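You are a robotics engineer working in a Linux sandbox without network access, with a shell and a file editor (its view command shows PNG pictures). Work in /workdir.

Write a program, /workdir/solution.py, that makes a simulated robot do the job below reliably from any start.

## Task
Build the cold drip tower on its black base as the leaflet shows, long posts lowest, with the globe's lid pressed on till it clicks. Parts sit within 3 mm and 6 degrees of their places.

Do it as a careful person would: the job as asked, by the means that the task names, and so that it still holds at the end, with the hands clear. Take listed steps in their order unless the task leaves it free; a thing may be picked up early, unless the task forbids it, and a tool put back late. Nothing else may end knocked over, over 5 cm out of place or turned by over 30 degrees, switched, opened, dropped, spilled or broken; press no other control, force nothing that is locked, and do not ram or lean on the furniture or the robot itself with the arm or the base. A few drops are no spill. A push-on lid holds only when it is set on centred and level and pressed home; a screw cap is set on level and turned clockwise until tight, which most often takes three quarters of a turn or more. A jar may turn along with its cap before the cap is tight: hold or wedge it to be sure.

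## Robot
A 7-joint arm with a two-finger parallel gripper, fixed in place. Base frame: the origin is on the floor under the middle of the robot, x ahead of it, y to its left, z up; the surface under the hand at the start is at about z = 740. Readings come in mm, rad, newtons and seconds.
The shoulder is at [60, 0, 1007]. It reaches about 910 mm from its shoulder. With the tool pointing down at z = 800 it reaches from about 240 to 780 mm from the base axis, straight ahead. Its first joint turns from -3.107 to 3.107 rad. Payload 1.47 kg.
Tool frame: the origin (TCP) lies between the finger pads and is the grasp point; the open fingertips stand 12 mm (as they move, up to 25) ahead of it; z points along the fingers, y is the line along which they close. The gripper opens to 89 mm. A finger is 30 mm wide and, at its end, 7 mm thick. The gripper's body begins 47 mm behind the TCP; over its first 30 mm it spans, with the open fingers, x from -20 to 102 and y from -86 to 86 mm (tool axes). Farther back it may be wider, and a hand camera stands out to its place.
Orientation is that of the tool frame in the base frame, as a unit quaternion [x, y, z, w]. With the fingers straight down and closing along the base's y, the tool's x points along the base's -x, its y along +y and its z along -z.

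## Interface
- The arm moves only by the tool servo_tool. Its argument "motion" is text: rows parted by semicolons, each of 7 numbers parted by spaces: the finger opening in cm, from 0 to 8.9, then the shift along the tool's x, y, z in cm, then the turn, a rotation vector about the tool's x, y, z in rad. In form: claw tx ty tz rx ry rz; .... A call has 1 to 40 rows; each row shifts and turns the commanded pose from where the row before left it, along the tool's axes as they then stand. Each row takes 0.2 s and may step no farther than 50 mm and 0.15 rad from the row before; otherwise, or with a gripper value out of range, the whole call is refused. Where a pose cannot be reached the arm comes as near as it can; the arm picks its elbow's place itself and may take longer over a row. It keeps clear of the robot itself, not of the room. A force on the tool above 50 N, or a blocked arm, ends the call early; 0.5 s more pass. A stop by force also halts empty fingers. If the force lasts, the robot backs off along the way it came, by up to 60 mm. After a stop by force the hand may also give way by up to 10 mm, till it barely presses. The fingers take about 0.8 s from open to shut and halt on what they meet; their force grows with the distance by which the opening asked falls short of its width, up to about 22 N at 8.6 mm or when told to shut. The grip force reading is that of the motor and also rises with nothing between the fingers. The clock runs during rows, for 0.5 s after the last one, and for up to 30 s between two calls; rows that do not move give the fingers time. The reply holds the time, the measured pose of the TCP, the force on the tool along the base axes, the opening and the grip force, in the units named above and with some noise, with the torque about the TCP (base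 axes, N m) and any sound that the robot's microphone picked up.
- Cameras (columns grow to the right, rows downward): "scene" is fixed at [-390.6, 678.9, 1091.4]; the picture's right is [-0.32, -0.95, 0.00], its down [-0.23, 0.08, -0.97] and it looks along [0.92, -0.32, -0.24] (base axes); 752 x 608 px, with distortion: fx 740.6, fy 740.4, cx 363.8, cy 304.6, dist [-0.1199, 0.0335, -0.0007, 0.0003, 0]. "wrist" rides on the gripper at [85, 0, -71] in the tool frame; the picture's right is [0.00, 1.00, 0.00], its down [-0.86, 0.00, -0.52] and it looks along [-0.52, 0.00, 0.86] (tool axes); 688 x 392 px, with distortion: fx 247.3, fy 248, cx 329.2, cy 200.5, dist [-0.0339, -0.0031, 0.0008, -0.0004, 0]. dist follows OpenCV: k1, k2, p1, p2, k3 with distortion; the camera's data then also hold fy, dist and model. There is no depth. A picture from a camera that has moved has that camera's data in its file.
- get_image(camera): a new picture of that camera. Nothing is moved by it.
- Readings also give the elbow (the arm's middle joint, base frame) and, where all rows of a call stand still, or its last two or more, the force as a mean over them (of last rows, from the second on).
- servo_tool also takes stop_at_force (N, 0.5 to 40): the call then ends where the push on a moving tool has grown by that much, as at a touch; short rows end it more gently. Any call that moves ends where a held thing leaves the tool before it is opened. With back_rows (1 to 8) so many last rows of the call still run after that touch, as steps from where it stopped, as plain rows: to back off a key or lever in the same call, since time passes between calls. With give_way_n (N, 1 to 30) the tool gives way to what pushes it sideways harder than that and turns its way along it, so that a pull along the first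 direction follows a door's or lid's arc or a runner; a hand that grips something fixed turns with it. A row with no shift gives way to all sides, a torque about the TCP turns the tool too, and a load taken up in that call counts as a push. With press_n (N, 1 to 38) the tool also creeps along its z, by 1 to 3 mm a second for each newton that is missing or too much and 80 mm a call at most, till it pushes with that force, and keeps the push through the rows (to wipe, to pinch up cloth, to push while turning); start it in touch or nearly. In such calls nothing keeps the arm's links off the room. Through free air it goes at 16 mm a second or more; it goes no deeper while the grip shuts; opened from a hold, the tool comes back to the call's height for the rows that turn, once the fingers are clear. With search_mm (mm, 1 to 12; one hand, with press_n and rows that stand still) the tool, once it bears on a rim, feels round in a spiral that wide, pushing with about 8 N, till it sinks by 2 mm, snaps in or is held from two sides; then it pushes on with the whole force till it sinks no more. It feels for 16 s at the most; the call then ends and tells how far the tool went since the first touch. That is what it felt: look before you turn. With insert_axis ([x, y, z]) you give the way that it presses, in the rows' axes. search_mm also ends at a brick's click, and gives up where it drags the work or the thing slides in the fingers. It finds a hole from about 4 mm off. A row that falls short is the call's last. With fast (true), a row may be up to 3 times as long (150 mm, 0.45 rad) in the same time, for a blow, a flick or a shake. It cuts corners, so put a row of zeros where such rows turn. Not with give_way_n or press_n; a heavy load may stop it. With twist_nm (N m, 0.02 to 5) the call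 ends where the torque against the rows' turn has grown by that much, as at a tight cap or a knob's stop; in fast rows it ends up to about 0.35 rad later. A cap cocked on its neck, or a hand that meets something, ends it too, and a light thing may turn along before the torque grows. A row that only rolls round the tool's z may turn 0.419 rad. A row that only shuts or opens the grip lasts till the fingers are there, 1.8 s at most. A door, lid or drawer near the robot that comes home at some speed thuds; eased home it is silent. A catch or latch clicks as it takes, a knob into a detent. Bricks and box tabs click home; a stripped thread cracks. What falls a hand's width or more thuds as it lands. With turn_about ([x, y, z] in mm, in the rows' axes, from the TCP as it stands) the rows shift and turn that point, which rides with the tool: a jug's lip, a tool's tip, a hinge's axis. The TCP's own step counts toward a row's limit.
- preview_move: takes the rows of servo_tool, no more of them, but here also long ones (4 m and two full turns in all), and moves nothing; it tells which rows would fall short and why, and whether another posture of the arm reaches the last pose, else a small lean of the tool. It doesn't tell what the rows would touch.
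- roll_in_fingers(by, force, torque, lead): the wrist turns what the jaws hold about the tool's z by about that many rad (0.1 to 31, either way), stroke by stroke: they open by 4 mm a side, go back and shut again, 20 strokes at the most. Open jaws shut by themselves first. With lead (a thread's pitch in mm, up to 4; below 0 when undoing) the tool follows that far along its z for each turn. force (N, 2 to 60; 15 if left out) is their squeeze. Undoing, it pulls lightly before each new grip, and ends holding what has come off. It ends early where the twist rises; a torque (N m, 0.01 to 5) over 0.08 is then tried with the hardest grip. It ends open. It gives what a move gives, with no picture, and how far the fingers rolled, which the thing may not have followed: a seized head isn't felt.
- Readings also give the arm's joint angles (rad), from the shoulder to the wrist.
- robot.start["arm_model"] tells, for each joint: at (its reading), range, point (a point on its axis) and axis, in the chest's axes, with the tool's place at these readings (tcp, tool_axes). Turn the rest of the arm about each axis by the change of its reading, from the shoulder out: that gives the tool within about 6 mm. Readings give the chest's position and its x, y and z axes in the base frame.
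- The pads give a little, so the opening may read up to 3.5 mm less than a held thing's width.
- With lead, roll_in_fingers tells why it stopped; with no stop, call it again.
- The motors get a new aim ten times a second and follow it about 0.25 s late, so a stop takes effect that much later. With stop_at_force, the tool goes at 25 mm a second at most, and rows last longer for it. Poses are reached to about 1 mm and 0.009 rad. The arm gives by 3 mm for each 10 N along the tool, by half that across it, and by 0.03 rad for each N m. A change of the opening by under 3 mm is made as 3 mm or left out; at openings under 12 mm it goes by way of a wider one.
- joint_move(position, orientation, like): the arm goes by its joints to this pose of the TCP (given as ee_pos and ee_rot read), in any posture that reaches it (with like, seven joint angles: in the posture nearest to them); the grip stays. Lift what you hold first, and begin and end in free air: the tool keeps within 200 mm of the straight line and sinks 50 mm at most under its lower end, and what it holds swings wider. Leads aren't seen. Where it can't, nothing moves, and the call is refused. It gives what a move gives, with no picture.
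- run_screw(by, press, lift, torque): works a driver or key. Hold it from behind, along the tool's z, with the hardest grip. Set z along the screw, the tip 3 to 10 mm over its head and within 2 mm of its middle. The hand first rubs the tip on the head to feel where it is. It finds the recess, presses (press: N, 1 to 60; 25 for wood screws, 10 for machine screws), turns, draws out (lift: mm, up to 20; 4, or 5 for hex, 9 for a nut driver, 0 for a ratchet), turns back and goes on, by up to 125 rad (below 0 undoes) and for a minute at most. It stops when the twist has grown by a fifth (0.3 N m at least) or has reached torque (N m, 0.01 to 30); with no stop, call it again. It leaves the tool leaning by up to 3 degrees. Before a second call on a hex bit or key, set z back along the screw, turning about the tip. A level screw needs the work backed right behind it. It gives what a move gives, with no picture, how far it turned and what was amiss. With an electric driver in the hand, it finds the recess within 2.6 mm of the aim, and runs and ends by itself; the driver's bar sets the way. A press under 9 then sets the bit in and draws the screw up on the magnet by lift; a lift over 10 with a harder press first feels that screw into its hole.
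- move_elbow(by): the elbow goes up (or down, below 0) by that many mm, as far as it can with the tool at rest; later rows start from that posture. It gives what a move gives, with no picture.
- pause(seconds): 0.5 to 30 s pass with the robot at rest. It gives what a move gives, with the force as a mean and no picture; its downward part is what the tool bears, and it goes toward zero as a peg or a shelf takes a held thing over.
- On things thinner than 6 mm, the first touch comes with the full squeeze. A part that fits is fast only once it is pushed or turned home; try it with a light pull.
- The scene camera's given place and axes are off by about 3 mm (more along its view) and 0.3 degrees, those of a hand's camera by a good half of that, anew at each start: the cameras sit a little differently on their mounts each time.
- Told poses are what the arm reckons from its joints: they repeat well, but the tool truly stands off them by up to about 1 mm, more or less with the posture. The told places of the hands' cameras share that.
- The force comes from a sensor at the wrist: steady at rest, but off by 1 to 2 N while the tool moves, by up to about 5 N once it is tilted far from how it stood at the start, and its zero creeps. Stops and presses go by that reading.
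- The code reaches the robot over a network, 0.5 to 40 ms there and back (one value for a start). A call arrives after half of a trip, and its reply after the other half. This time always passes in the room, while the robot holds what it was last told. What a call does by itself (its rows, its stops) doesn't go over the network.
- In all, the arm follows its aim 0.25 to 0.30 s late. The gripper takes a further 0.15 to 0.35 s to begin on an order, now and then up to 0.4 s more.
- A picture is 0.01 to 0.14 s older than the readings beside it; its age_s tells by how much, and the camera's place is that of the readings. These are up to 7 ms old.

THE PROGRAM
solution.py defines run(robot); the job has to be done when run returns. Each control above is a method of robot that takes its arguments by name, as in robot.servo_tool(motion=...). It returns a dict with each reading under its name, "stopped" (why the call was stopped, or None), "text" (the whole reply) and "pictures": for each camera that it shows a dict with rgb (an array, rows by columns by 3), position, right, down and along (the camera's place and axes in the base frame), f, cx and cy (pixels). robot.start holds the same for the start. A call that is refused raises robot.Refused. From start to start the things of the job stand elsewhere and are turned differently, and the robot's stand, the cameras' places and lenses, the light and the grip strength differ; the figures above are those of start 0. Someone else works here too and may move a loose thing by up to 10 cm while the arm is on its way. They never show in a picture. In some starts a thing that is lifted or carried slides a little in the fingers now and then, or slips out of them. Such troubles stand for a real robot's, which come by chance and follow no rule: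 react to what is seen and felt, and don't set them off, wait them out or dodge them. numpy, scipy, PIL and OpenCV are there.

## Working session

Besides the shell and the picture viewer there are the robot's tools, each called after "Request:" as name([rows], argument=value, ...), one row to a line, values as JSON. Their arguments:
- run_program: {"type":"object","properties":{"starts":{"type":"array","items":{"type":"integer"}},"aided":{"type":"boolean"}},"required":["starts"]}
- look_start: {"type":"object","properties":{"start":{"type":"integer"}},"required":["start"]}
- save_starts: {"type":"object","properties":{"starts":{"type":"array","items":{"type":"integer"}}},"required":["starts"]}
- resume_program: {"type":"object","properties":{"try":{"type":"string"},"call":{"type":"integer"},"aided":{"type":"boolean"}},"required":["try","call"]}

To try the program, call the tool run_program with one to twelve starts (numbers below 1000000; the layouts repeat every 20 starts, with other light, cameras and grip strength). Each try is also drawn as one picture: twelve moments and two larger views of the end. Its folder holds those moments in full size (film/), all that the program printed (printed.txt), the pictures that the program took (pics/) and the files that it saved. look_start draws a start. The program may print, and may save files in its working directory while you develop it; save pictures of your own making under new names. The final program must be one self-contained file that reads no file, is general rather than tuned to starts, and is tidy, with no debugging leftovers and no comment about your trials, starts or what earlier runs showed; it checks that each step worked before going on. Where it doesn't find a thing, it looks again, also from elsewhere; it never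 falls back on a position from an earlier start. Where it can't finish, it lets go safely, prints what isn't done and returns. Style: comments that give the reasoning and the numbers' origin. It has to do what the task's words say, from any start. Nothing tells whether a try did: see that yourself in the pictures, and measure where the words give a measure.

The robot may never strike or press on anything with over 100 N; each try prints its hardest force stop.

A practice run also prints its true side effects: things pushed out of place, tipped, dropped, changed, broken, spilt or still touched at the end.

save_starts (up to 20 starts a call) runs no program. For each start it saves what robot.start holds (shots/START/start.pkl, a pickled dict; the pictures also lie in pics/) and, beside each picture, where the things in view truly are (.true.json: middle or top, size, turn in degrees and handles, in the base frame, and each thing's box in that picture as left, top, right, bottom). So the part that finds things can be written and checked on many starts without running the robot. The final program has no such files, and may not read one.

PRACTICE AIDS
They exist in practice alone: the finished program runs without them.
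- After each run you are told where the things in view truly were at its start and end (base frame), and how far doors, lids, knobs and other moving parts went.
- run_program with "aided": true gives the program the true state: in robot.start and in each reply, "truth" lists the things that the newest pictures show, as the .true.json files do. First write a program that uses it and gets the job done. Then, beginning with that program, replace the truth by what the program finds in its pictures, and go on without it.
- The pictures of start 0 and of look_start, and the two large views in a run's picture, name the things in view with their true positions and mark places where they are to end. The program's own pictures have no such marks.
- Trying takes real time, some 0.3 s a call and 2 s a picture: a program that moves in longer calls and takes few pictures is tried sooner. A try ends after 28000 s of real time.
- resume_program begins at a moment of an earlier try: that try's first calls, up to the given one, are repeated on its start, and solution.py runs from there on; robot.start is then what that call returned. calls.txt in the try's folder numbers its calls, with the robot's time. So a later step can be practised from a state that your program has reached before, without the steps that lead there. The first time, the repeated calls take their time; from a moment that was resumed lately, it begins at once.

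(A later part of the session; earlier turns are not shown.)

```bash
cd /workdir; cat src/20_see.py src/30_find.py
```

```text
# ------------------------------------------------------------------------------------------- pictures

class Camera:
    """What all pictures of one camera share: how it truly sits on its mount, and its view of the bench wood."""

    def __init__(self):
        self.offset = np.zeros(6)   # shift and turn from the told place, in the camera's own axes
        self.wood = None

    def wood_colour(self, logs):
        """The log colour of the bench wood. The tint holds for a whole run, the brightness does not."""
        logs = logs[::3, ::3].reshape(-1, 3)
        tint = np.c_[logs[:, 0] - logs[:, 1], logs[:, 1] - logs[:, 2]]
        middle, spread = ((0.19, 0.55), (0.16, 0.32)) if self.wood is None else (-np.diff(self.wood), (0.04, 0.07))
        wood = logs[(np.abs(tint - middle) < spread).all(1) & (logs[:, 1] > np.log(70))]
        if len(wood) < 0.05 * len(logs):
            return np.log([170.0, 145.0, 98.0]) if self.wood is None else self.wood
        colour = np.median(wood, 0)
        return colour if self.wood is None else self.wood + np.mean(colour - self.wood)


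class View:
    """One picture, with its colours taken relative to the bench wood so that the light drops out."""

    def __init__(self, picture, camera, hand=None):
        self.camera = camera
        self.told_place = np.array(picture['position'], float)
        self.told_axes = Rotation.from_matrix(np.array([picture['right'], picture['down'], picture['along']]).T).as_matrix()
        self.focal = np.array([picture['f'], picture.get('fy', picture['f'])])
        self.centre = np.array([picture['cx'], picture['cy']])
        self.dist = np.array(picture.get('dist', [0] * 5), float)
        self.size = np.array(picture['rgb'].shape[1::-1])
        self.offset = None

        rgb = cv2.GaussianBlur(picture['rgb'].astype(np.float32), (0, 0), 0.7) + 4
        self.wood = camera.wood_colour(np.log(rgb))
        rgb /= np.exp(self.wood).astype(np.float32)
        # Edges are sought in mixes that are linear in the colour, so that blur does not shift them. Each mix
        # is scaled by about twice what the wood's own grain gives: redness, warmth, lightness.
        self.mixes = rgb @ np.array([[1 / 0.03, -1.35 / 0.03, 0.35 / 0.03], [0, 1 / 0.08, -1 / 0.08],
                                     [0.33 / 0.15] * 3], np.float32).T
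        # In log colours grey lies at a warmth of -0.31 from the wood, and redness is 0 for both of them.
        logs = np.log(rgb)
        light, warm = logs[..., 1], logs[..., 1] - logs[..., 2]
        red = logs[..., 0] - logs[..., 1] - 0.35 * warm
        grey = ramp(warm, -0.1, -0.2) * ramp(np.abs(red), 0.08, 0.04)
        stuffs = {'glass': ramp(red, -0.02, -0.06) * ramp(warm, 0.2, 0.1) * ramp(light, -1.1, -0.8),
                  'walnut': ramp(red, 0.04, 0.1) * ramp(red, 0.34, 0.26) * ramp(light, -0.05, -0.25),
                  'copper': ramp(red, 0.16, 0.3),
                  'brass': ramp(warm, 0.18, 0.36) * ramp(red, 0.16, 0.08),
                  'steel': grey * ramp(light, -0.75, -0.55),
                  'black': grey * ramp(light, -0.35, -0.55),
                  'wood': ramp(np.abs(red), 0.06, 0.035) * ramp(np.abs(warm), 0.17, 0.1) * ramp(light, -0.9, -0.6)}
        self.stuffs = {name: (255 * share).astype(np.uint8) for name, share in stuffs.items()}
        self.open = np.full(light.shape, 255, np.uint8)   # where the hand is not in the way
        if hand is not None:
            self.mask_hand(*hand)

    def mask_hand(self, tcp, tool, opening):
        for corners in hand_blocks(opening)[:10]:
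            pixels, ahead = self.project(tcp + block_skin(corners, 8) @ tool.T, margin=-300)
            if ahead.sum() > 2:
                cv2.fillConvexPoly(self.open, cv2.convexHull(pixels[ahead].astype(np.int32)), 0)
        self.open = cv2.erode(self.open, np.ones((9, 9), np.uint8))

    def pose(self):
        """The camera's place and axes with its mount's error taken out."""
        if self.offset is not self.camera.offset:
            self.offset = self.camera.offset
            self.corrected = (self.told_place + self.told_axes @ self.offset[:3], self.told_axes @ turn(self.offset[3:]))
        return self.corrected

    def project(self, points, margin=2):
        """The pixels of points, and which of them fall in the picture."""
        place, axes = self.pose()
        local = ((points - place) @ axes).astype(np.float32)
        depth = np.maximum(local[..., 2], 1e-3)
        x, y = np.clip(local[..., 0] / depth, -3, 3), np.clip(local[..., 1] / depth, -3, 3)
        k1, k2, p1, p2, k3 = self.dist.tolist()
        r2 = x * x + y * y
        gain = 1 + r2 * (k1 + r2 * (k2 + r2 * k3))
        u = (x * gain + 2 * p1 * x * y + p2 * (r2 + 2 * x * x)) * float(self.focal[0]) + float(self.centre[0])
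        v = (y * gain + p1 * (r2 + 2 * y * y) + 2 * p2 * x * y) * float(self.focal[1]) + float(self.centre[1])
        # Far off the axis the lens model folds back into the picture, hence the bound on r2.
        seen = (r2 < 4) & (u > margin) & (v > margin) & (u < self.size[0] - 1 - margin) & (v < self.size[1] - 1 - margin)
        return np.stack([u, v], -1), seen

    def shows(self, points):
        """Which of the points are in the picture and not behind the hand."""
        pixels, seen = self.project(points)
        return seen & (sample(self.open, pixels) > 200)

    def silhouette(self, thing, from_height=0):
        """Where in the picture a turned thing is, as a mask of zeros and ones."""
        mask = np.zeros(self.open.shape, np.uint8)
        cut = thing.shape.cut[thing.shape.cut[:, 1] >= from_height]
        rings = cut[:, None, :1] * level(np.linspace(0, 2 * np.pi, 24, endpoint=False)) + cut[:, None, 1:] * UP
        pixels, seen = self.project(thing.place(rings), margin=-300)
        pixels = (pixels * 8).astype(np.int32)
        for i in np.flatnonzero(seen[:-1].all(1) & seen[1:].all(1)):
            cv2.fillConvexPoly(mask, cv2.convexHull(pixels[i:i + 2].reshape(-1, 2)), 1, shift=3)
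        if cut[0, 0] > 10 and seen.all():   # what shows through a plate's hole
            ends = [cv2.fillConvexPoly(np.zeros_like(mask), pixels[i], 1, shift=3) for i in (0, -2)]
            mask[(ends[0] & ends[1]) > 0] = 0
        return mask

    def telling(self, stuff):
        """How much each pixel says on whether this stuff is there: glass shows its tint only before wood,
        and other stuffs lose theirs behind glass."""
        if stuff == 'glass':
            return cv2.min(cv2.add(self.stuffs['glass'], self.stuffs['wood']), self.open)
        return cv2.min(255 - self.stuffs['glass'] // 2, self.open)


def sample(layer, pixels):
    """Bilinear samples of a picture at an array of pixels of any shape."""
    flat = pixels.reshape(-1, 2)
    padded = np.zeros(((len(flat) // 1024 + 1) * 1024, 2), np.float32)
    padded[:len(flat)] = flat
    values = cv2.remap(layer, padded.reshape(-1, 1024, 2), None, cv2.INTER_LINEAR, borderMode=cv2.BORDER_REPLICATE)
    return values.reshape((-1,) + layer.shape[2:])[:len(flat)].reshape(pixels.shape[:-1] + layer.shape[2:])


# ----------------------------------------------------------------------------------- fitting outlines

def cut_outline(cut, eye, step):
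    """Edge points of one turned piece as seen from eye, in its own axes: the points, the edge's direction,
    the way out of the solid, and whether the edge is a border against the background or only a crease."""
    runs = np.diff(cut, axis=0)
    normals = unit(runs[:, ::-1] * [1, -1])
    away, bearing = max(np.hypot(eye[0], eye[1]), 1e-6), np.arctan2(eye[1], eye[0])
    found = []
    for (radius, height), before, after in zip(cut[1:-1], normals[:-1], normals[1:]):
        bend = before[0] * after[1] - before[1] * after[0]
        if radius == 0 or bend <= 0:
            continue
        out = level(np.linspace(0, 2 * np.pi, max(10, int(2 * np.pi * radius / step)), endpoint=False))
        facing = [n[0] * (out @ eye - radius) + n[1] * (eye[2] - height) > 0 for n in (before, after)]
        border = facing[0] != facing[1]
        keep = border | (facing[0] & facing[1] & (bend > 0.9))
        both = before + after
        found.append((radius * out[keep] + height * UP, np.cross(UP, out[keep]), both[0] * out[keep] + both[1] * UP, border[keep]))
    for start, run, normal in zip(cut, runs, normals):
        if normal[0] < 0.05:
            continue
        cosine = (start[0] - normal[1] * (eye[2] - start[1]) / normal[0]) / away
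        count = int(np.linalg.norm(run) / step)
        if abs(cosine) < 1 and count:
            radii, heights = (start + (np.arange(count)[:, None] + 0.5) / count * run).T
            for out in level(bearing + np.array([1, -1]) * np.arccos(cosine)):
                found.append((np.outer(radii, out) + np.outer(heights, UP), np.tile(run[0] * out + run[1] * UP, (count, 1)),
                              np.tile(normal[0] * out + normal[1] * UP, (count, 1)), np.ones(count, bool)))
    return [np.concatenate(column) for column in zip(*found)] if found else None


def hidden(points, eye, things):
    """Which of the points lie behind one of the things."""
    lengths = np.linalg.norm(eye - points, axis=1)
    ways = (eye - points) / lengths[:, None]
    blocked = np.zeros(len(points), bool)
    for thing in things:
        nearest = np.einsum('ij,ij->i', thing.middle - points, ways)
        inside = thing.span ** 2 - np.sum((thing.middle - points) ** 2, 1) + nearest ** 2
        rays = np.flatnonzero((inside > 0) & (nearest > -thing.span) & ~blocked)
        if len(rays):
            chord = np.sqrt(inside[rays])
            along = np.linspace(np.maximum(nearest[rays] - chord, 1), np.clip(nearest[rays] + chord, 1, lengths[rays]), 40, axis=1)
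            blocked[rays] = thing.distance(points[rays, None] + along[..., None] * ways[rays, None]).min(1) < -0.3
    return blocked


class Edges:
    """For one thing in one view: the points of its outline, and the picture's edges across each of them."""

    def __init__(self, thing, view, others, reach):
        eye = view.pose()[0]
        scale = np.linalg.norm(thing.middle - eye) / view.focal[0]
        blockers = [thing] + [other for other in others if other is not thing and other.shape.stuff != 'glass']
        parts = []
        for cut, stuff, place in thing.shape.pieces:
            found = cut_outline(cut, (eye - thing.foot) @ thing.axes - place, max(3.5 * scale, 2.0))
            if found is not None:
                parts.append(self.search(thing, view, stuff, thing.place(found[0] + place), found[1] @ thing.axes.T,
                                         found[2] @ thing.axes.T, found[3], blockers, reach))
        self.points, self.across, self.pixel, self.offsets, self.strengths = (np.concatenate(c) for c in zip(*parts))

    @staticmethod
    def search(thing, view, stuff, points, along, outward, border, blockers, reach):
        eye, axes = view.pose()
        sight = points - eye
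        across = unit(np.cross(along, sight))
        across *= np.sign(np.einsum('ij,ij->i', across, outward))[:, None]
        keep = view.shows(points)
        keep[keep] = ~hidden(points[keep] + 0.6 * (across + unit(outward))[keep], eye, blockers)
        points, across, sight, border = points[keep], across[keep], sight[keep], border[keep]
        # Half-pixel steps across the edge, each the mean of three samples along it.
        pixel = (sight @ axes[:, 2]) / view.focal[0]
        steps = np.arange(-2 * reach - 5, 2 * reach + 6) / 2
        lines = points[:, None] + steps[:, None] * (pixel[:, None] * across)[:, None]
        beside = (pixel[:, None] * unit(np.cross(sight, across)))[:, None]
        pixels = view.project(np.stack([lines - 1.2 * beside, lines, lines + 1.2 * beside]))[0]
        mixes = sample(view.mixes, pixels).mean(0)
        change = mixes[:, 4:] - mixes[:, :-4]
        if stuff == 'glass':
            # Glass makes whatever lies behind it greener, so only a rise in redness outward counts in full.
            change[..., 0] *= np.where(border[:, None] & (change[..., 0] < 0), 0.3, 1.3)
        slope = np.linalg.norm(change, axis=-1)[:, 2:-2]
        before, here, after = slope[:, :-2], slope[:, 1:-1], slope[:, 2:]
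        peak = (here > before) & (here >= after) & (sample(view.open, pixels[1])[:, 5:-5] > 200)
        offsets = steps[5:-5] + 0.25 * peak * (before - after) / np.minimum(before - 2 * here + after, -1e-6)
        strengths = peak * here ** 3 / (here ** 3 + 1.0)
        if stuff is not None:
            # An edge counts for more where the part's own colour ends at it.
            share = sample(view.stuffs[stuff], pixels).mean(0) / 255
            ends = np.clip(0.45 + 0.55 * (share[:, :-10] - share[:, 10:]) + 0.2 * share[:, :-10], 0.1, 1)
            strengths *= np.where(border[:, None], ends, 0.3)
        else:
            strengths *= 0.6
        return points, across, pixel, offsets, strengths

    def rates(self, pivot):
        """How many pixels each point moves across its edge for a shift, and for a turn about the pivot."""
        return np.c_[self.across, np.cross(self.points - pivot, self.across)] / self.pixel[:, None]

    def pull(self, moved, window):
        """Each point's miss to the edges within about a window of it, and how sure that is."""
        miss = self.offsets - moved[:, None]
        weights = self.strengths * np.exp(-0.5 * (miss / window) ** 2)
        total = weights.sum(1)
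        return (weights * miss).sum(1) / (total + 1e-9), np.minimum(total, 1)


def freedom(sideways=0.0, upward=0.0, tilt=0.0, yaw=0.0):
    """The motions that a fit may make, as columns scaled by how far off each is likely to be."""
    spreads = np.array([sideways, sideways, upward, tilt, tilt, yaw])
    return np.diag(spreads)[:, spreads > 0]


def fit(jobs, views, others, reaches=(8, 4, 3), mount=None):
    """Moves each (thing, freedom) of jobs so that its outline falls on the edges in the views. With mount,
    a freedom too, the views' camera is corrected as well. Gives each thing's share of outline on an edge."""
    sizes = [free.shape[1] for _, free in jobs] + [0 if mount is None else mount.shape[1]]
    slots = np.split(np.arange(sum(sizes)), np.cumsum(sizes)[:-1])
    total = np.zeros(sum(sizes))
    for reach in reaches:
        terms = []
        for index, (thing, free) in enumerate(jobs):
            for view in views:
                if not view.project(thing.middle, margin=-40)[1]:
                    continue
                edges = Edges(thing, view, others, reach)
                rates = np.zeros((len(edges.points), len(total)))
                rates[:, slots[index]] = edges.rates(thing.middle) @ free
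                if mount is not None:
                    eye, axes = view.pose()
                    rates[:, slots[-1]] = -edges.rates(eye) @ np.kron(np.eye(2), axes) @ mount
                terms.append((index, edges, rates))
        step = np.zeros(len(total))
        for window in np.geomspace(reach / 2, 0.8, 6):
            # Neighbouring points err together, so each counts as if it were good to 2 pixels only.
            normal, right = 4 * np.eye(len(total)), -4 * (total + step)
            for _, edges, rates in terms:
                miss, sure = edges.pull(rates @ step, window)
                normal += (rates.T * sure) @ rates
                right += (rates.T * sure) @ miss
            step += np.linalg.solve(normal, right)
        total += step
        for (thing, free), slot in zip(jobs, slots):
            thing.shift(free @ step[slot])
        if mount is not None:
            views[0].camera.offset = views[0].camera.offset + mount @ step[slots[-1]]
    support = np.zeros((len(jobs), 2))
    for index, edges, rates in terms:
        support[index] += edges.pull(rates @ step, 1.0)[1].sum(), len(rates)
    return support[:, 0] / np.maximum(support[:, 1], 20)


# ------------------------------------------------------------------------------------- finding things

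CELL = 4.0   # of the maps of the bench

# How each kind can come to rest, as (tilt in degrees, height of its lowest point over the bench). Posts stand
# on a 10 mm board, the rod 6 mm up in its stand, and glass may sit in the rack, on a plate or lean on something.
RESTS = {
    'base': [(0, 0)], 'plate': [(0, 0)],
    'long post': [(0, 10)], 'short post': [(0, 10)], 'rod': [(0, 6)],
    'lid': [(0, 0)], 'spreader': [(0, 0)], 'disc': [(0, 0)],
    'carafe': [(0, 0), (90, 0)],
    'cylinder': [(0, 0), (0, 6), (25, 0), (70, 0)],
    'globe': [(0, 0), (0, 13), (25, 0), (59, 0)],
}


def vote(views, stuff, points):
    """The share of the views that show this stuff at each point."""
    yes, asked = np.zeros(points.shape[:-1]), np.full(points.shape[:-1], 0.1 * len(views))
    for view in views:
        pixels, seen = view.project(points)
        weight = seen * (sample(view.telling(stuff), pixels) / 255)
        yes += np.minimum(sample(view.stuffs[stuff], pixels) / 255, weight)
        asked += weight
    return yes / asked


def bench_map(centre, half):
    """A square grid of points on the bench."""
    steps = np.arange(-half, half + CELL / 2, CELL)
    x, y = np.meshgrid(centre[0] + steps, centre[1] + steps, indexing='ij')
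    return np.stack([x, y, np.full_like(x, BENCH)], -1)


def peaks(score, apart, least, most):
    """The cells of a map's highest separate peaks."""
    tops = np.argwhere((score == ndimage.maximum_filter(score, 2 * int(apart / CELL) + 1)) & (score > least))
    return [tuple(cell) for cell in sorted(tops, key=lambda cell: -score[tuple(cell)])[:most]]


def round_mean(layer, radius):
    size = 2 * int(radius / CELL) + 1
    disc = cv2.getStructuringElement(cv2.MORPH_ELLIPSE, (size, size)).astype(float)
    return cv2.filter2D(layer, -1, disc / disc.sum(), borderType=cv2.BORDER_CONSTANT)


def likeness(thing, views, others):
    """From 0 to 1, how well the thing's silhouette and the patch of its colour cover each other."""
    both, either = 0.0, 100.0
    for view in views:
        if not view.project(thing.middle)[1]:
            continue
        eye = view.pose()[0]
        away = np.linalg.norm(thing.middle - eye)
        own = view.silhouette(thing, thing.shape.bare)
        rim = cv2.dilate(own, np.ones((3, 3), np.uint8), iterations=int(7 * view.focal[0] / away) + 1)
        x, y, w, h = cv2.boundingRect(rim)
        box = np.s_[y:y + h, x:x + w]
        weight = view.telling(thing.shape.stuff)[box] / 255.0 * rim[box]
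        for other in others:
            if other is thing or other.shape.stuff == 'wood':
                continue
            apart = np.linalg.norm(np.cross(unit(thing.middle - eye), other.middle - eye))
            if apart < other.span + thing.span * np.linalg.norm(other.middle - eye) / away:
                covered = view.silhouette(other, other.shape.bare)[box] > 0
                if np.linalg.norm(other.middle - eye) < away and other.shape.stuff != 'glass':
                    weight[covered] = 0
                elif other.shape.stuff == thing.shape.stuff:
                    weight[covered & (own[box] == 0)] = 0
        colour = np.minimum(view.stuffs[thing.shape.stuff][box] / 255.0, weight)
        both += (colour * own[box]).sum()
        either += np.where(own[box], weight, colour).sum()
    return both / either


def overlaps(thing, other):
    """Whether two things would fill much of the same room."""
    if np.linalg.norm(thing.middle - other.middle) > thing.span + other.span:
        return False
    return other.distance(thing.place(thing.shape.skin(8))).min() < -7 or flat_gap(thing.middle, other.middle) < 12 > abs(
        thing.middle[2] - other.middle[2])


def find_yaw(thing, views):
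    """Turns a base or plate so that its three pins or holes fall where the ring through them changes colour."""
    angles = np.radians(np.arange(0, 360, 2))
    ring = thing.foot + 56 * level(angles) + (24 if thing.kind == 'base' else 12) * UP
    change = np.zeros(len(angles))
    for view in views:
        seen = view.shows(ring)
        if seen.sum() > 40:
            mixes = sample(view.mixes, view.project(ring)[0])
            around = ndimage.median_filter(mixes, (15, 1), mode='wrap')
            change += seen * np.minimum(np.linalg.norm(mixes - around, axis=1), 3)
    thing.axes = turn_z(angles[np.argmax(ndimage.uniform_filter1d(change.reshape(3, -1).sum(0), 3, mode='wrap'))])


def settle(thing, views, others, reaches=(8, 4, 3)):
    """Fits a thing that rests somewhere, and gives the share of its outline that lies on edges."""
    if thing.shape.stuff == 'glass':
        support = fit([(thing, freedom(5, 3, 0.15))], views, others, reaches)[0]
        if thing.tilt > 0.1:   # glass on its 8 mm spout falls over before it leans this far
            return support
        thing.shift(np.r_[0, 0, 0, turn_between(thing.axis, UP)])
        rest = min((BENCH + lift for tilt, lift in RESTS[thing.kind] if not tilt), key=lambda z: abs(z - thing.foot[2]))
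        known = abs(rest - thing.foot[2]) < 5
        thing.foot[2] = rest if known else thing.foot[2]
        return fit([(thing, freedom(3, 0 if known else 2))], views, others, (4, 3))[0]
    if thing.tilt > 0.1:
        return fit([(thing, freedom(5, 2, 0.05, 0.2))], views, others, reaches)[0]
    return fit([(thing, freedom(5, 0, 0, 0.05 * (len(thing.shape.pieces) > 1)))], views, others, reaches)[0]


def candidates(kind, views, grid, allowed, others, most):
    """Fitted poses of this kind, each with a score, at so many of the spots that show its colour."""
    shape = SHAPES[kind]
    marks = shape.skin(shape.radius / 2.5)
    marks = marks[marks[:, 2] >= shape.bare]
    heart = marks.mean(0)
    marks = (marks[::len(marks) // 70 + 1] - heart) * 0.93
    poses = []   # for each rest: the axes that it can have, and the height of the heart
    for tilt, lift in RESTS[kind]:
        axes = turn(np.radians(tilt) * level(np.linspace(0, 2 * np.pi, 16 if tilt else 1, endpoint=False)))
        poses.append((axes, BENCH + lift - ((shape.skin(5) - heart) @ axes[0].T)[:, 2].min()))
    score = np.zeros(allowed.shape)
    for height in {round(height / 10) * 10 for _, height in poses}:
        layer = np.zeros(allowed.shape)
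        layer[allowed] = vote(views, shape.stuff, grid[allowed] + (height - BENCH) * UP)
        for other in others:
            if other.shape.stuff == shape.stuff:
                layer[other.distance(grid + (height - BENCH) * UP) < 4] = 0
        score = np.maximum(score, round_mean(layer, shape.radius))
    nudges = (bench_map([0, 0], 12) - BENCH * UP).reshape(-1, 3)
    found = []
    for cell in peaks(score * allowed, max(shape.radius, 20), 0.15, most):
        trials = []
        for axes, height in poses:
            hearts = grid[cell] + (height - BENCH) * UP + nudges[::1 if len(axes) == 1 else 2]
            shares = vote(views, shape.stuff, hearts[:, None, None] + marks @ axes.transpose(0, 2, 1)).mean(-1)
            best = shares.max(0)
            bearings = np.flatnonzero((best >= np.roll(best, 1)) & (best >= np.roll(best, -1)))
            for j in bearings[np.argsort(-best[bearings])][:2]:
                trials.append((best[j], Thing(kind, hearts[np.argmax(shares[:, j])] - axes[j] @ heart, axes[j])))
        for share, thing in trials:
            if share > max(0.2, max(share for share, _ in trials) - 0.12):
                if len(shape.pieces) > 1:
                    settle(thing, views, others, (8,))
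                    find_yaw(thing, views)
                thing.score = np.sqrt(settle(thing, views, others) * likeness(thing, views, others))
                found.append(thing)
    return found


# Kinds that could be taken for one another are sought together. Large parts come before the small ones of the
# same colour, and glass, which is the faintest, comes last.
GROUPS = [['base'], ['plate'], ['long post', 'short post'], ['rod'], ['lid'], ['spreader'], ['disc'],
          ['carafe', 'cylinder', 'globe']]


def find_parts(wanted, views, grid, allowed, known, least=0.3):
    """Finds the wanted kinds, each as often as it is listed, clear of the known things."""
    found = []
    for group in GROUPS:
        missing = [kind for kind in wanted if kind in group]
        pool = []
        for kind in dict.fromkeys(missing):
            pool += candidates(kind, views, grid, allowed, known + found, 2 * len(missing) + 1)
        for thing in sorted(pool, key=lambda thing: -thing.score):
            if thing.score > least and thing.kind in missing and not any(
                    overlaps(thing, other) for other in known + found if other.shape.stuff != 'wood'):
                missing.remove(thing.kind)
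                found.append(thing)
    return found


def best_match(template, angles, allowed):
    """The score, cell and angle at which a template fits best. template(u, v, angle) gives pairs of a map and
    its weights, for offsets u along and v across the angle."""
    offsets = bench_map([0, 0], 260) - BENCH * UP
    best = (-np.inf, None, None)
    for angle in angles:
        pairs = template(offsets @ level(angle), offsets @ level(angle + np.pi / 2), angle)
        score = sum(cv2.filter2D(layer.astype(np.float32), -1, weights.astype(np.float32), borderType=cv2.BORDER_CONSTANT)
                    for layer, weights in pairs)
        cell = np.unravel_index(np.argmax(np.where(allowed, score, -np.inf)), score.shape)
        best = max(best, (score[cell], cell, angle), key=lambda match: match[0])
    return best


def find_bench(views, grid):
    """The cells of the map that are on the bench: all that its largest patch of wood encloses."""
    wood = ndimage.binary_opening(round_mean(vote(views, 'wood', grid), 10) > 0.55, iterations=3)
    labels, count = ndimage.label(wood)
    if not count:
        return wood
    cells = np.argwhere(labels == 1 + np.argmax(np.bincount(labels.ravel())[1:]))
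    return cv2.fillConvexPoly(np.zeros(wood.shape, np.uint8), cv2.convexHull(cells[:, ::-1].astype(np.int32)), 1) > 0


def find_leaflets(views, grid, bench):
    """Leaflets stand on a straight foot with white behind it and wood before it, and lean back by 30 degrees."""
    wood = vote(views, 'wood', grid)
    white = ndimage.grey_closing(vote(views, 'steel', grid), 9) * (1 - wood)
    leaflets = []

    def template(u, v, _):
        along = np.abs(u) < 210
        behind, before = along & (v > 0) & (v < 50), along & (v < 0) & (v > -30)
        ends = (np.abs(np.abs(u) - 230) < 20) & (v > 0) & (v < 50)
        return [(white, (behind * 1.0 - before - ends) / behind.sum()), (wood, -1.0 * behind / behind.sum())]

    allowed = ndimage.binary_erosion(bench, iterations=8)   # the grey floor behind the bench's edge looks much the same
    for _ in range(2):
        score, cell, angle = best_match(template, np.radians(np.arange(0, 360, 5)), allowed)
        if score < 0.3:
            break
        score, cell, angle = best_match(template, angle + np.radians(np.arange(-3, 4)), allowed)
        leaflets.append(Thing('leaflet', grid[cell], turn_z(angle) @ turn([-np.radians(28), 0, 0])))
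        allowed &= np.linalg.norm(grid - grid[cell], axis=-1) > 400
    return leaflets


def find_rack(views, grid, allowed):
    """The rack is wood on wood, so it is known by the edges of its top and of its two holes."""
    top = grid + SHAPES['rack'].height * UP
    slopes, count = np.zeros((2,) + allowed.shape), np.zeros(allowed.shape)
    for view in views:
        pixels, seen = view.project(top)
        seen = ndimage.binary_erosion(seen & (sample(view.open, pixels) > 200))
        light = sample(view.mixes, pixels)[..., 2]
        slopes += seen * np.tanh(np.array(np.gradient(light)) / 0.6)
        count += seen
    slopes /= count + 1

    def template(u, v, angle):
        # The top is lighter than the shadow round it and in its holes.
        holes = np.hypot(np.abs(u) - 45, v) - 23
        lit = ramp(np.minimum(np.minimum(95 - np.abs(u), 42.5 - np.abs(v)), holes), -3, 3)
        weights = np.array(np.gradient(lit)) * np.where(holes < 10, 2, 1)
        return zip(slopes, weights / np.abs(weights).sum())

    score, cell, angle = best_match(template, np.radians(np.arange(0, 180, 5)), allowed)
    score, cell, angle = best_match(template, angle + np.radians(np.arange(-3, 4)), allowed)
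    return [Thing('rack', grid[cell], turn_z(angle))] if score > 0.2 else []
```

```bash
cd /workdir; cat src/40_plan.py src/50_arm.py
```

```text
# ------------------------------------------------------------------------------------------- planning

DOWN = np.diag([1.0, -1.0, -1.0])   # the tool pointing down with its camera on the +x side
CAMERA_PLACE = np.array([85.0, 0.0, -71.0])                                      # in tool axes, from the task
CAMERA_AXES = np.array([[0, 1, 0], [-0.857, 0, -0.515], [-0.515, 0, 0.857]]).T   # right, down, along


def to_polar(tcp, tool):
    """A pose as seen from the shoulder's axis: distance, bearing, height, the tool's lean (about the outward
    and the sideways direction; below 0 about the latter points it outward) and its twist (0: camera outward)."""
    bearing = np.arctan2(tcp[1], tcp[0] - SHOULDER[0])
    local = turn_z(-bearing) @ tool @ DOWN
    lean = turn_between(UP, local[:, 2])
    twist = turn(-lean) @ local
    return np.array([flat_gap(tcp, SHOULDER), bearing, tcp[2], lean[0], lean[1], np.arctan2(twist[1, 0], twist[0, 0])])


def from_polar(polar):
    polar = np.asarray(polar, float)
    tcp = SHOULDER * [1, 1, 0] + polar[..., :1] * level(polar[..., 1]) + polar[..., 2:3] * UP
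    return tcp, turn_z(polar[..., 1]) @ turn(polar[..., 3:6] * [1, 1, 0]) @ turn_z(polar[..., 5]) @ DOWN


def dot(a, b):
    return np.sum(a * b, -1, keepdims=True)


def posture(tcp, tool):
    """How the arm stands at each pose with its elbow up: elbow, wrist, flange, and a strain that is 0 in
    comfort and 1 at a limit. The lengths are those of the arm's model: upper arm 297.7, forearm 351.2 with its
    axis 12.75 degrees off the line to the wrist, then 76 across and 247 along the tool."""
    along = tool[..., 2]
    flange = tcp - 247 * along
    outward = unit(np.cross(along, np.cross(UP, flange - SHOULDER)))
    across = outward
    for _ in range(4):
        wrist = flange - 76 * across
        span = np.linalg.norm(wrist - SHOULDER, axis=-1, keepdims=True)
        line = (wrist - SHOULDER) / span
        above = unit(UP - line * line[..., 2:])
        cosine = np.clip((297.7 ** 2 + span ** 2 - 351.2 ** 2) / (2 * 297.7 * span), -1, 1)
        elbow = SHOULDER + 297.7 * (cosine * line + np.sqrt(1 - cosine ** 2) * above)
        forearm = unit(wrist - elbow)
        forearm = np.cos(0.2225) * forearm + np.sin(0.2225) * np.cross(np.cross(above, line), forearm)
        bend = forearm - along * dot(forearm, along)
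        across = unit(bend + 0.05 * outward)
    roll = np.arctan2(dot(np.cross(across, tool[..., 0]), along), dot(across, tool[..., 0]))
    strains = [ramp(span, 590, 640), ramp(span, 265, 195),                    # stretched out, folded up
               ramp(np.linalg.norm(bend, axis=-1, keepdims=True), 0.45, 0.16),   # the wrist straight, where it flips
               ramp(dot(forearm, along), -0.3, -0.75),                        # the wrist bent back on the forearm
               ramp(dot(across, outward), 0.2, -0.5),                         # the forearm rolled over
               ramp(np.abs(roll), 1.7, 2.65)]                                 # the last joint ends at 3.05
    return elbow, wrist, flange, np.max(strains, 0)[..., 0]


HAND_POINTS = {}


def hand_points(opening):
    """Points on the hand, and how far the hand may stand out between them and past its rough model."""
    opening = round(2 * opening) / 2
    if opening not in HAND_POINTS:
        blocks = hand_blocks(opening)
        fine = [index < 8 and index % 4 < 2 for index in range(len(blocks))]
        skins = [block_skin(corners, 5 if near else 10) for corners, near in zip(blocks, fine)]
        HAND_POINTS[opening] = np.concatenate(skins), np.repeat(np.where(fine, 0.0, 2.5), [len(skin) for skin in skins])
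    return HAND_POINTS[opening]


def room(points, slack, things, bench=True):
    """For each row of points, the least distance to the things and to the bench, less the points' slack."""
    least = (points[..., 2] - BENCH - slack).min(-1) if bench else np.full(points.shape[:-2], 99.0)
    low, high = points.min(-2), points.max(-2)
    for thing in things:
        gap = np.linalg.norm(np.maximum(np.maximum(low - thing.middle, thing.middle - high), 0), axis=-1)
        near = gap < thing.span + 40 + np.max(slack)
        if near.any():
            least[near] = np.minimum(least[near], (thing.distance(points[near]) - slack).min(-1))
    return least


def hand_room(tcp, tool, opening, things, bench=True):
    points, slack = hand_points(opening)
    return room(tcp[:, None] + points @ tool.transpose(0, 2, 1), slack, things, bench)


def arm_room(tcp, tool, things):
    """The same for the forearm and wrist, taken as 110 and 92 mm thick; the elbow strays a little from the top."""
    elbow, wrist, flange, _ = posture(tcp, tool)
    spine = np.concatenate([np.linspace(elbow, wrist, 14, axis=1), np.linspace(wrist, flange, 4, axis=1),
                            np.linspace(flange, tcp - 170 * tool[..., 2], 4, axis=1)], 1)
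    return room(spine, np.r_[np.full(14, 55.0), np.full(8, 46.0)], things)


# How each kind is held: the height on it where the pads' middle goes, its width there, how far the fingertips
# reach past that, and how far it is lifted and lowered in a straight line to clear its seat.
HOLDS = {
    'carafe': (65, 43.6, 8, 25), 'long post': (80, 18, 12, 25), 'short post': (56, 18, 12, 25),
    'plate': (6.5, 53.7, 5, 35), 'cylinder': (62, 53.7, 10, 40), 'disc': (31, 11.7, 4.5, 55),
    'spreader': (11.5, 55.8, 4.5, 20), 'globe': (87, 47.3, 8, 35), 'lid': (12.5, 51.7, 5.5, 20), 'rod': (90, 18, 5.5, 92),
}
BACK_OFF = 55.0   # the hand comes and goes along its own axis over this distance


class Stance:
    """A pose of the hand on a thing, the opening that it comes and goes with, and how awkward that is."""

    def __init__(self, tcp, tool, opening, cost):
        self.tcp, self.tool, self.opening, self.cost = tcp, tool, opening, cost


def grasp_on(thing, pitch, spin=0.0):
    """The hand's pose, in the thing's own axes, that pinches it across its axis, pitched about the line between
    the pads and spun about that axis."""
    height, width, bite, _ = HOLDS[thing.kind]
    tool = turn_z(spin) @ turn([0, -pitch, 0]) @ DOWN
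    # A plate is too wide for the hand, so one finger goes into its hole. The flat pad meets the hole's wall
    # with its corners, 17 mm from the middle, and the other pad meets the rim at 71.
    pinch = height * UP + (44 * level(spin + np.pi / 2) if thing.kind == 'plate' else 0)
    # Pitched fingers take the thing nearer their lower corner, which keeps that corner off what lies beneath.
    return pinch - tool @ [-8 * np.sin(pitch), 0, fingertip(width) - bite], tool


def best_stance(thing, grasp, others, placing=False):
    """The best way for the hand to stand on a thing with this grasp, or None. The grasp may be spun freely about
    the thing's axis, but on a plate only by thirds, since its holes have to meet the posts."""
    _, width, _, rise = HOLDS[thing.kind]
    spun = thing.axes @ turn_z(np.radians(np.arange(0, 360, 120 if thing.kind == 'plate' else 10)))
    tcp, tool = thing.foot + spun @ grasp[0], spun @ grasp[1]
    strain = np.max([posture(place, tool)[3] for place in (tcp, tcp - BACK_OFF * tool[..., 2], tcp + rise * UP)], 0)
    keep = (strain < 1) & (hand_room(tcp, tool, width, []) > 0.8)
    if not keep.any():
        return None
    tcp, tool, strain = tcp[keep], tool[keep], strain[keep]
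    back, above = tcp - BACK_OFF * tool[..., 2], tcp + rise * UP
    twist = np.array([to_polar(*pose)[5] for pose in zip(tcp, tool)])
    links = np.minimum(arm_room(tcp, tool, others), arm_room(back, tool, others))
    cost = (3 * strain ** 2 + 0.15 * twist ** 2 + 1.5 * np.arccos(np.clip(-tool[:, 2, 2], -1, 1)) ** 2
            + np.where(links > 0, 4 * ramp(links, 30, 0) ** 2, np.inf))
    shut = np.minimum(hand_room(tcp, tool, width, others, bench=False), hand_room(above, tool, width, others))
    best = None
    for gap in (2.5, 6.0) if placing else (4.0, 7.0, 10.0):
        opening = min(width + 2 * gap, 88)
        clear = np.min([shut] + [hand_room(tcp + share * (back - tcp), tool, opening, others, bench=False)
                                 for share in (0, 0.25, 0.5, 1)], 0)
        # The fingers' model is a little stout, and inside the cylinder they have no more room than that.
        least = -2.0 if placing and thing.kind == 'disc' else 0.5
        total = cost + np.where(clear > least, 3 * ramp(clear, 8, -2) ** 2, np.inf) + 1.0 / gap
        i = np.argmin(total)
        if np.isfinite(total[i]) and (best is None or total[i] < best.cost):
            best = Stance(tcp[i], tool[i], opening, total[i])
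    return best


def plan_move(thing, goal, others):
    """The stance for picking a thing up that serves best there and at its goal, or None."""
    best, least = None, np.inf
    for degrees in sorted(range(-96, 97, 8), key=abs):
        pitch = np.radians(degrees)
        if 2.5 * pitch ** 2 + 1.5 * max(abs(pitch) - thing.tilt, 0) ** 2 > least:   # the leans alone cost this much
            break
        # On a plate the pad at the rim keeps away from the small holes, where the posts' pins come through.
        for spin in np.radians([-55, -42, -30, -18, -5] if thing.kind == 'plate' else [0]):
            grasp = grasp_on(thing, pitch, spin)
            if hand_room(grasp[0][None], grasp[1][None], HOLDS[thing.kind][1] + 2, [Thing(thing.kind, (0, 0, 0))], False) < -0.3:
                continue
            pick = best_stance(thing, grasp, others)
            place = pick and best_stance(goal, grasp, others, placing=True)
            if place and pick.cost + place.cost + pitch ** 2 < least:
                best, least = pick, pick.cost + place.cost + pitch ** 2
    if best:
        best.cost = least
    return best


def polar_path(corners):
    """Poses along straight lines in polar terms, a row of the servo apart at most."""
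    steps = [corners[0][None]]
    for a, b in zip(corners[:-1], corners[1:]):
        change = np.abs(b - a)
        length = np.linalg.norm([change[0], change[2], change[1] * max(a[0], b[0])])
        count = int(max(length / 36, (np.linalg.norm(change[3:5]) + change[5] + change[1]) / 0.13)) + 1
        steps.append(np.linspace(a, b, count + 1)[1:])
    return from_polar(np.concatenate(steps))


def plan_path(start, end, opening, load, things):
    """A path between two polar poses: the lowest one that is in reach and leaves 25 mm round the hand, the arm
    and the load (points in tool axes), or near its ends about as much as there is at those ends."""

    def raised(polar, height, ease):
        """A pose over this one; where that is out of reach it is drawn in, and its lean is eased."""
        polar = polar.copy()
        polar[2] = max(polar[2], height)
        polar[3:5] *= ease
        while polar[0] > 300 and np.linalg.norm(posture(*from_polar(polar))[1] - SHOULDER) > 625:
            polar[0] -= 10
        return polar

    best, least = None, np.inf
    lowest = min(start[2], end[2])
    for height in [lowest, *np.arange(max(start[2], end[2]), 1240, 35)]:
        for ease in (1.0, 0.4) if np.abs([start[3:5], end[3:5]]).max() > 0.2 else (1.0,):
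            tcp, tool = polar_path([start, raised(start, height, 1), raised(start, height, ease),
                                    raised(end, height, ease), raised(end, height, 1), end])
            clear = np.minimum(hand_room(tcp, tool, opening, things), arm_room(tcp, tool, things))
            if len(load):
                clear = np.minimum(clear, room(tcp[:, None] + load @ tool.transpose(0, 2, 1), 0, things))
            wanted = np.minimum(25, np.min([np.maximum(clear[i], 0) - 1 + 0.2 * np.linalg.norm(tcp - tcp[i], axis=1) for i in (0, -1)], 0))
            strain = posture(tcp, tool)[3]
            flaw = np.max(wanted - clear, initial=0) + 15 * (strain[1:-1] >= 1).any()
            if flaw + (height - lowest) / 100 < least:
                best, least = (tcp, tool, float(clear[1:-1].min())), flaw + (height - lowest) / 100
            if flaw == 0:
                return best
    return best


def looking_at(point, eye, twist=0.0):
    """The tool's pose with its camera at eye and the point a little above the picture's middle, where the
    fingers do not cover it. The camera is on the hand's outer side, or so much twisted away from there."""
    sight = unit(point - eye)
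    right = turn_z(twist) @ unit(np.cross(eye - SHOULDER, UP))
    right = unit(right - sight * (right @ sight))
    along = turn(-0.25 * right) @ sight
    tool = Rotation.from_matrix(np.c_[right, np.cross(along, right), along] @ CAMERA_AXES.T).as_matrix()
    return eye - tool @ CAMERA_PLACE, tool


def viewpoints(point, distance, count, opening, things):
    """Poses of the hand that show a point from so many different sides."""
    bearing = np.arctan2(point[1], point[0] - SHOULDER[0])
    sights = unit(np.array([np.tan(slant) * level(bearing + side) + UP for slant in (0.3, 0.6, 0.85)
                            for side in np.radians(np.arange(0, 360, 30))]))
    sights, eyes = np.tile(sights, (3, 1)), np.concatenate([point + scale * distance * sights for scale in (1, 1.25, 1.6)])
    tcp, tool = (np.array(column) for column in zip(*[looking_at(point, eye) for eye in eyes]))
    clear = np.minimum(hand_room(tcp, tool, opening, things), arm_room(tcp, tool, things))
    covered = np.array([hidden(point[None], eye, [thing for thing in things if thing.distance(point) > 10])[0] for eye in eyes])
    strain = posture(tcp, tool)[3]
    # The fingertips stay above the height of the loose parts, as one of those may not be where it was seen.
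    usable = (strain < 0.9) & (clear > 25) & (tcp[:, 2] > BENCH + 145)
    worth = np.where(usable, -0.3 * strain - 0.5 * covered - 0.4 * np.linalg.norm(eyes - point, axis=1) / distance, -np.inf)
    chosen = []
    while len(chosen) < count and np.isfinite(worth).any():
        apart = np.min([np.linalg.norm(sights - sights[i], axis=1) for i in chosen], 0) if chosen else 1 - sights[:, 2]
        chosen.append(np.argmax(worth + np.minimum(apart, 0.9)))
        worth[chosen[-1]] = -np.inf
    return [(tcp[i], tool[i]) for i in chosen]


# -------------------------------------------------------------------------------------------- the arm

class Arm:
    """Moves the hand by poses in the base frame, and takes the pictures."""

    def __init__(self, robot):
        self.robot = robot
        self.read(robot.start)
        self.aim = (self.tcp, self.tool)   # the pose that the robot holds as commanded
        self.opening = min(self.reply['width'], 89.0)
        self.cameras = {'wrist': Camera(), 'scene': Camera()}
        self.heard = ''

    def read(self, reply):
        self.reply = reply
        self.tcp = np.array(reply['ee_pos'], float)
        self.tool = Rotation.from_quat(reply['ee_rot']).as_matrix()
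        self.width = float(reply['width'])

    def polar(self):
        """The commanded pose in polar terms. The twist is counted the way round that the last joint took."""
        polar = to_polar(*self.aim)
        roll = self.reply['joint angles'][6]
        polar[5] = wrap(polar[5] + roll) - roll
        return polar

    def servo(self, poses, rest=0, **options):
        """Runs through the poses, one row each, and rests for some rows. Gives the reason if it was stopped."""
        poses = list(poses)
        poses += [poses[-1] if poses else self.aim] * rest
        for first in range(0, len(poses), 40):
            rows = []
            for tcp, tool in poses[first:first + 40]:
                shift = (tcp - self.aim[0]) @ self.aim[1]
                spin = Rotation.from_matrix(self.aim[1].T @ tool).as_rotvec()
                rows.append(' '.join('%.5f' % value for value in (self.opening / 10, *shift / 10, *spin)))
                self.aim = (tcp, tool)
            self.read(self.robot.servo_tool(motion='; '.join(rows), **options))
            self.heard += str(self.reply.get('heard', ''))
            if self.reply['stopped'] or options.get('press_n') or np.linalg.norm(self.tcp - self.aim[0]) > 8:
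                self.aim = (self.tcp, self.tool)
                return self.reply['stopped'] or (None if options.get('press_n') else 'the arm fell short')
        # Rows are relative, so the commanded pose is only reckoned. The joints move in steps of about 1 mm at
        # the tool; taking over half of what is read keeps the reckoning true without chasing those steps.
        if rest:
            lag = Rotation.from_matrix(self.aim[1].T @ self.tool).as_rotvec()
            self.aim = ((self.aim[0] + self.tcp) / 2, self.aim[1] @ turn(lag / 2))
        return None

    def line(self, tcp, tool=None, step=30.0, rest=1, **options):
        """A straight move in steps of so many mm."""
        start, axes = self.aim
        spin = Rotation.from_matrix(axes.T @ (axes if tool is None else tool)).as_rotvec()
        count = int(max(np.linalg.norm(tcp - start) / step, np.linalg.norm(spin) / 0.13)) + 1
        return self.servo([(start + share * (tcp - start), axes @ turn(share * spin)) for share in np.arange(1, count + 1) / count],
                          rest, **options)

    def trim(self, tcp, tool, within=0.45):
        """Steps on until the pose that is read, not only the commanded one, is the wanted one."""
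        for _ in range(3):
            spin = Rotation.from_matrix(tool @ self.tool.T).as_rotvec()
            if np.linalg.norm((tcp - self.tcp) * [1, 1, 0.3]) < within and np.linalg.norm(spin) < 0.006:
                return
            self.line(self.aim[0] + tcp - self.tcp, turn(spin) @ self.aim[1])

    def grip(self, opening):
        self.opening = float(np.clip(opening, 0, 89))
        self.servo([], rest=2)

    def view(self, name='wrist'):
        picture = self.robot.get_image(camera=name)['pictures'][name]
        return View(picture, self.cameras[name], (self.tcp, self.tool, self.width) if name == 'wrist' else None)
```

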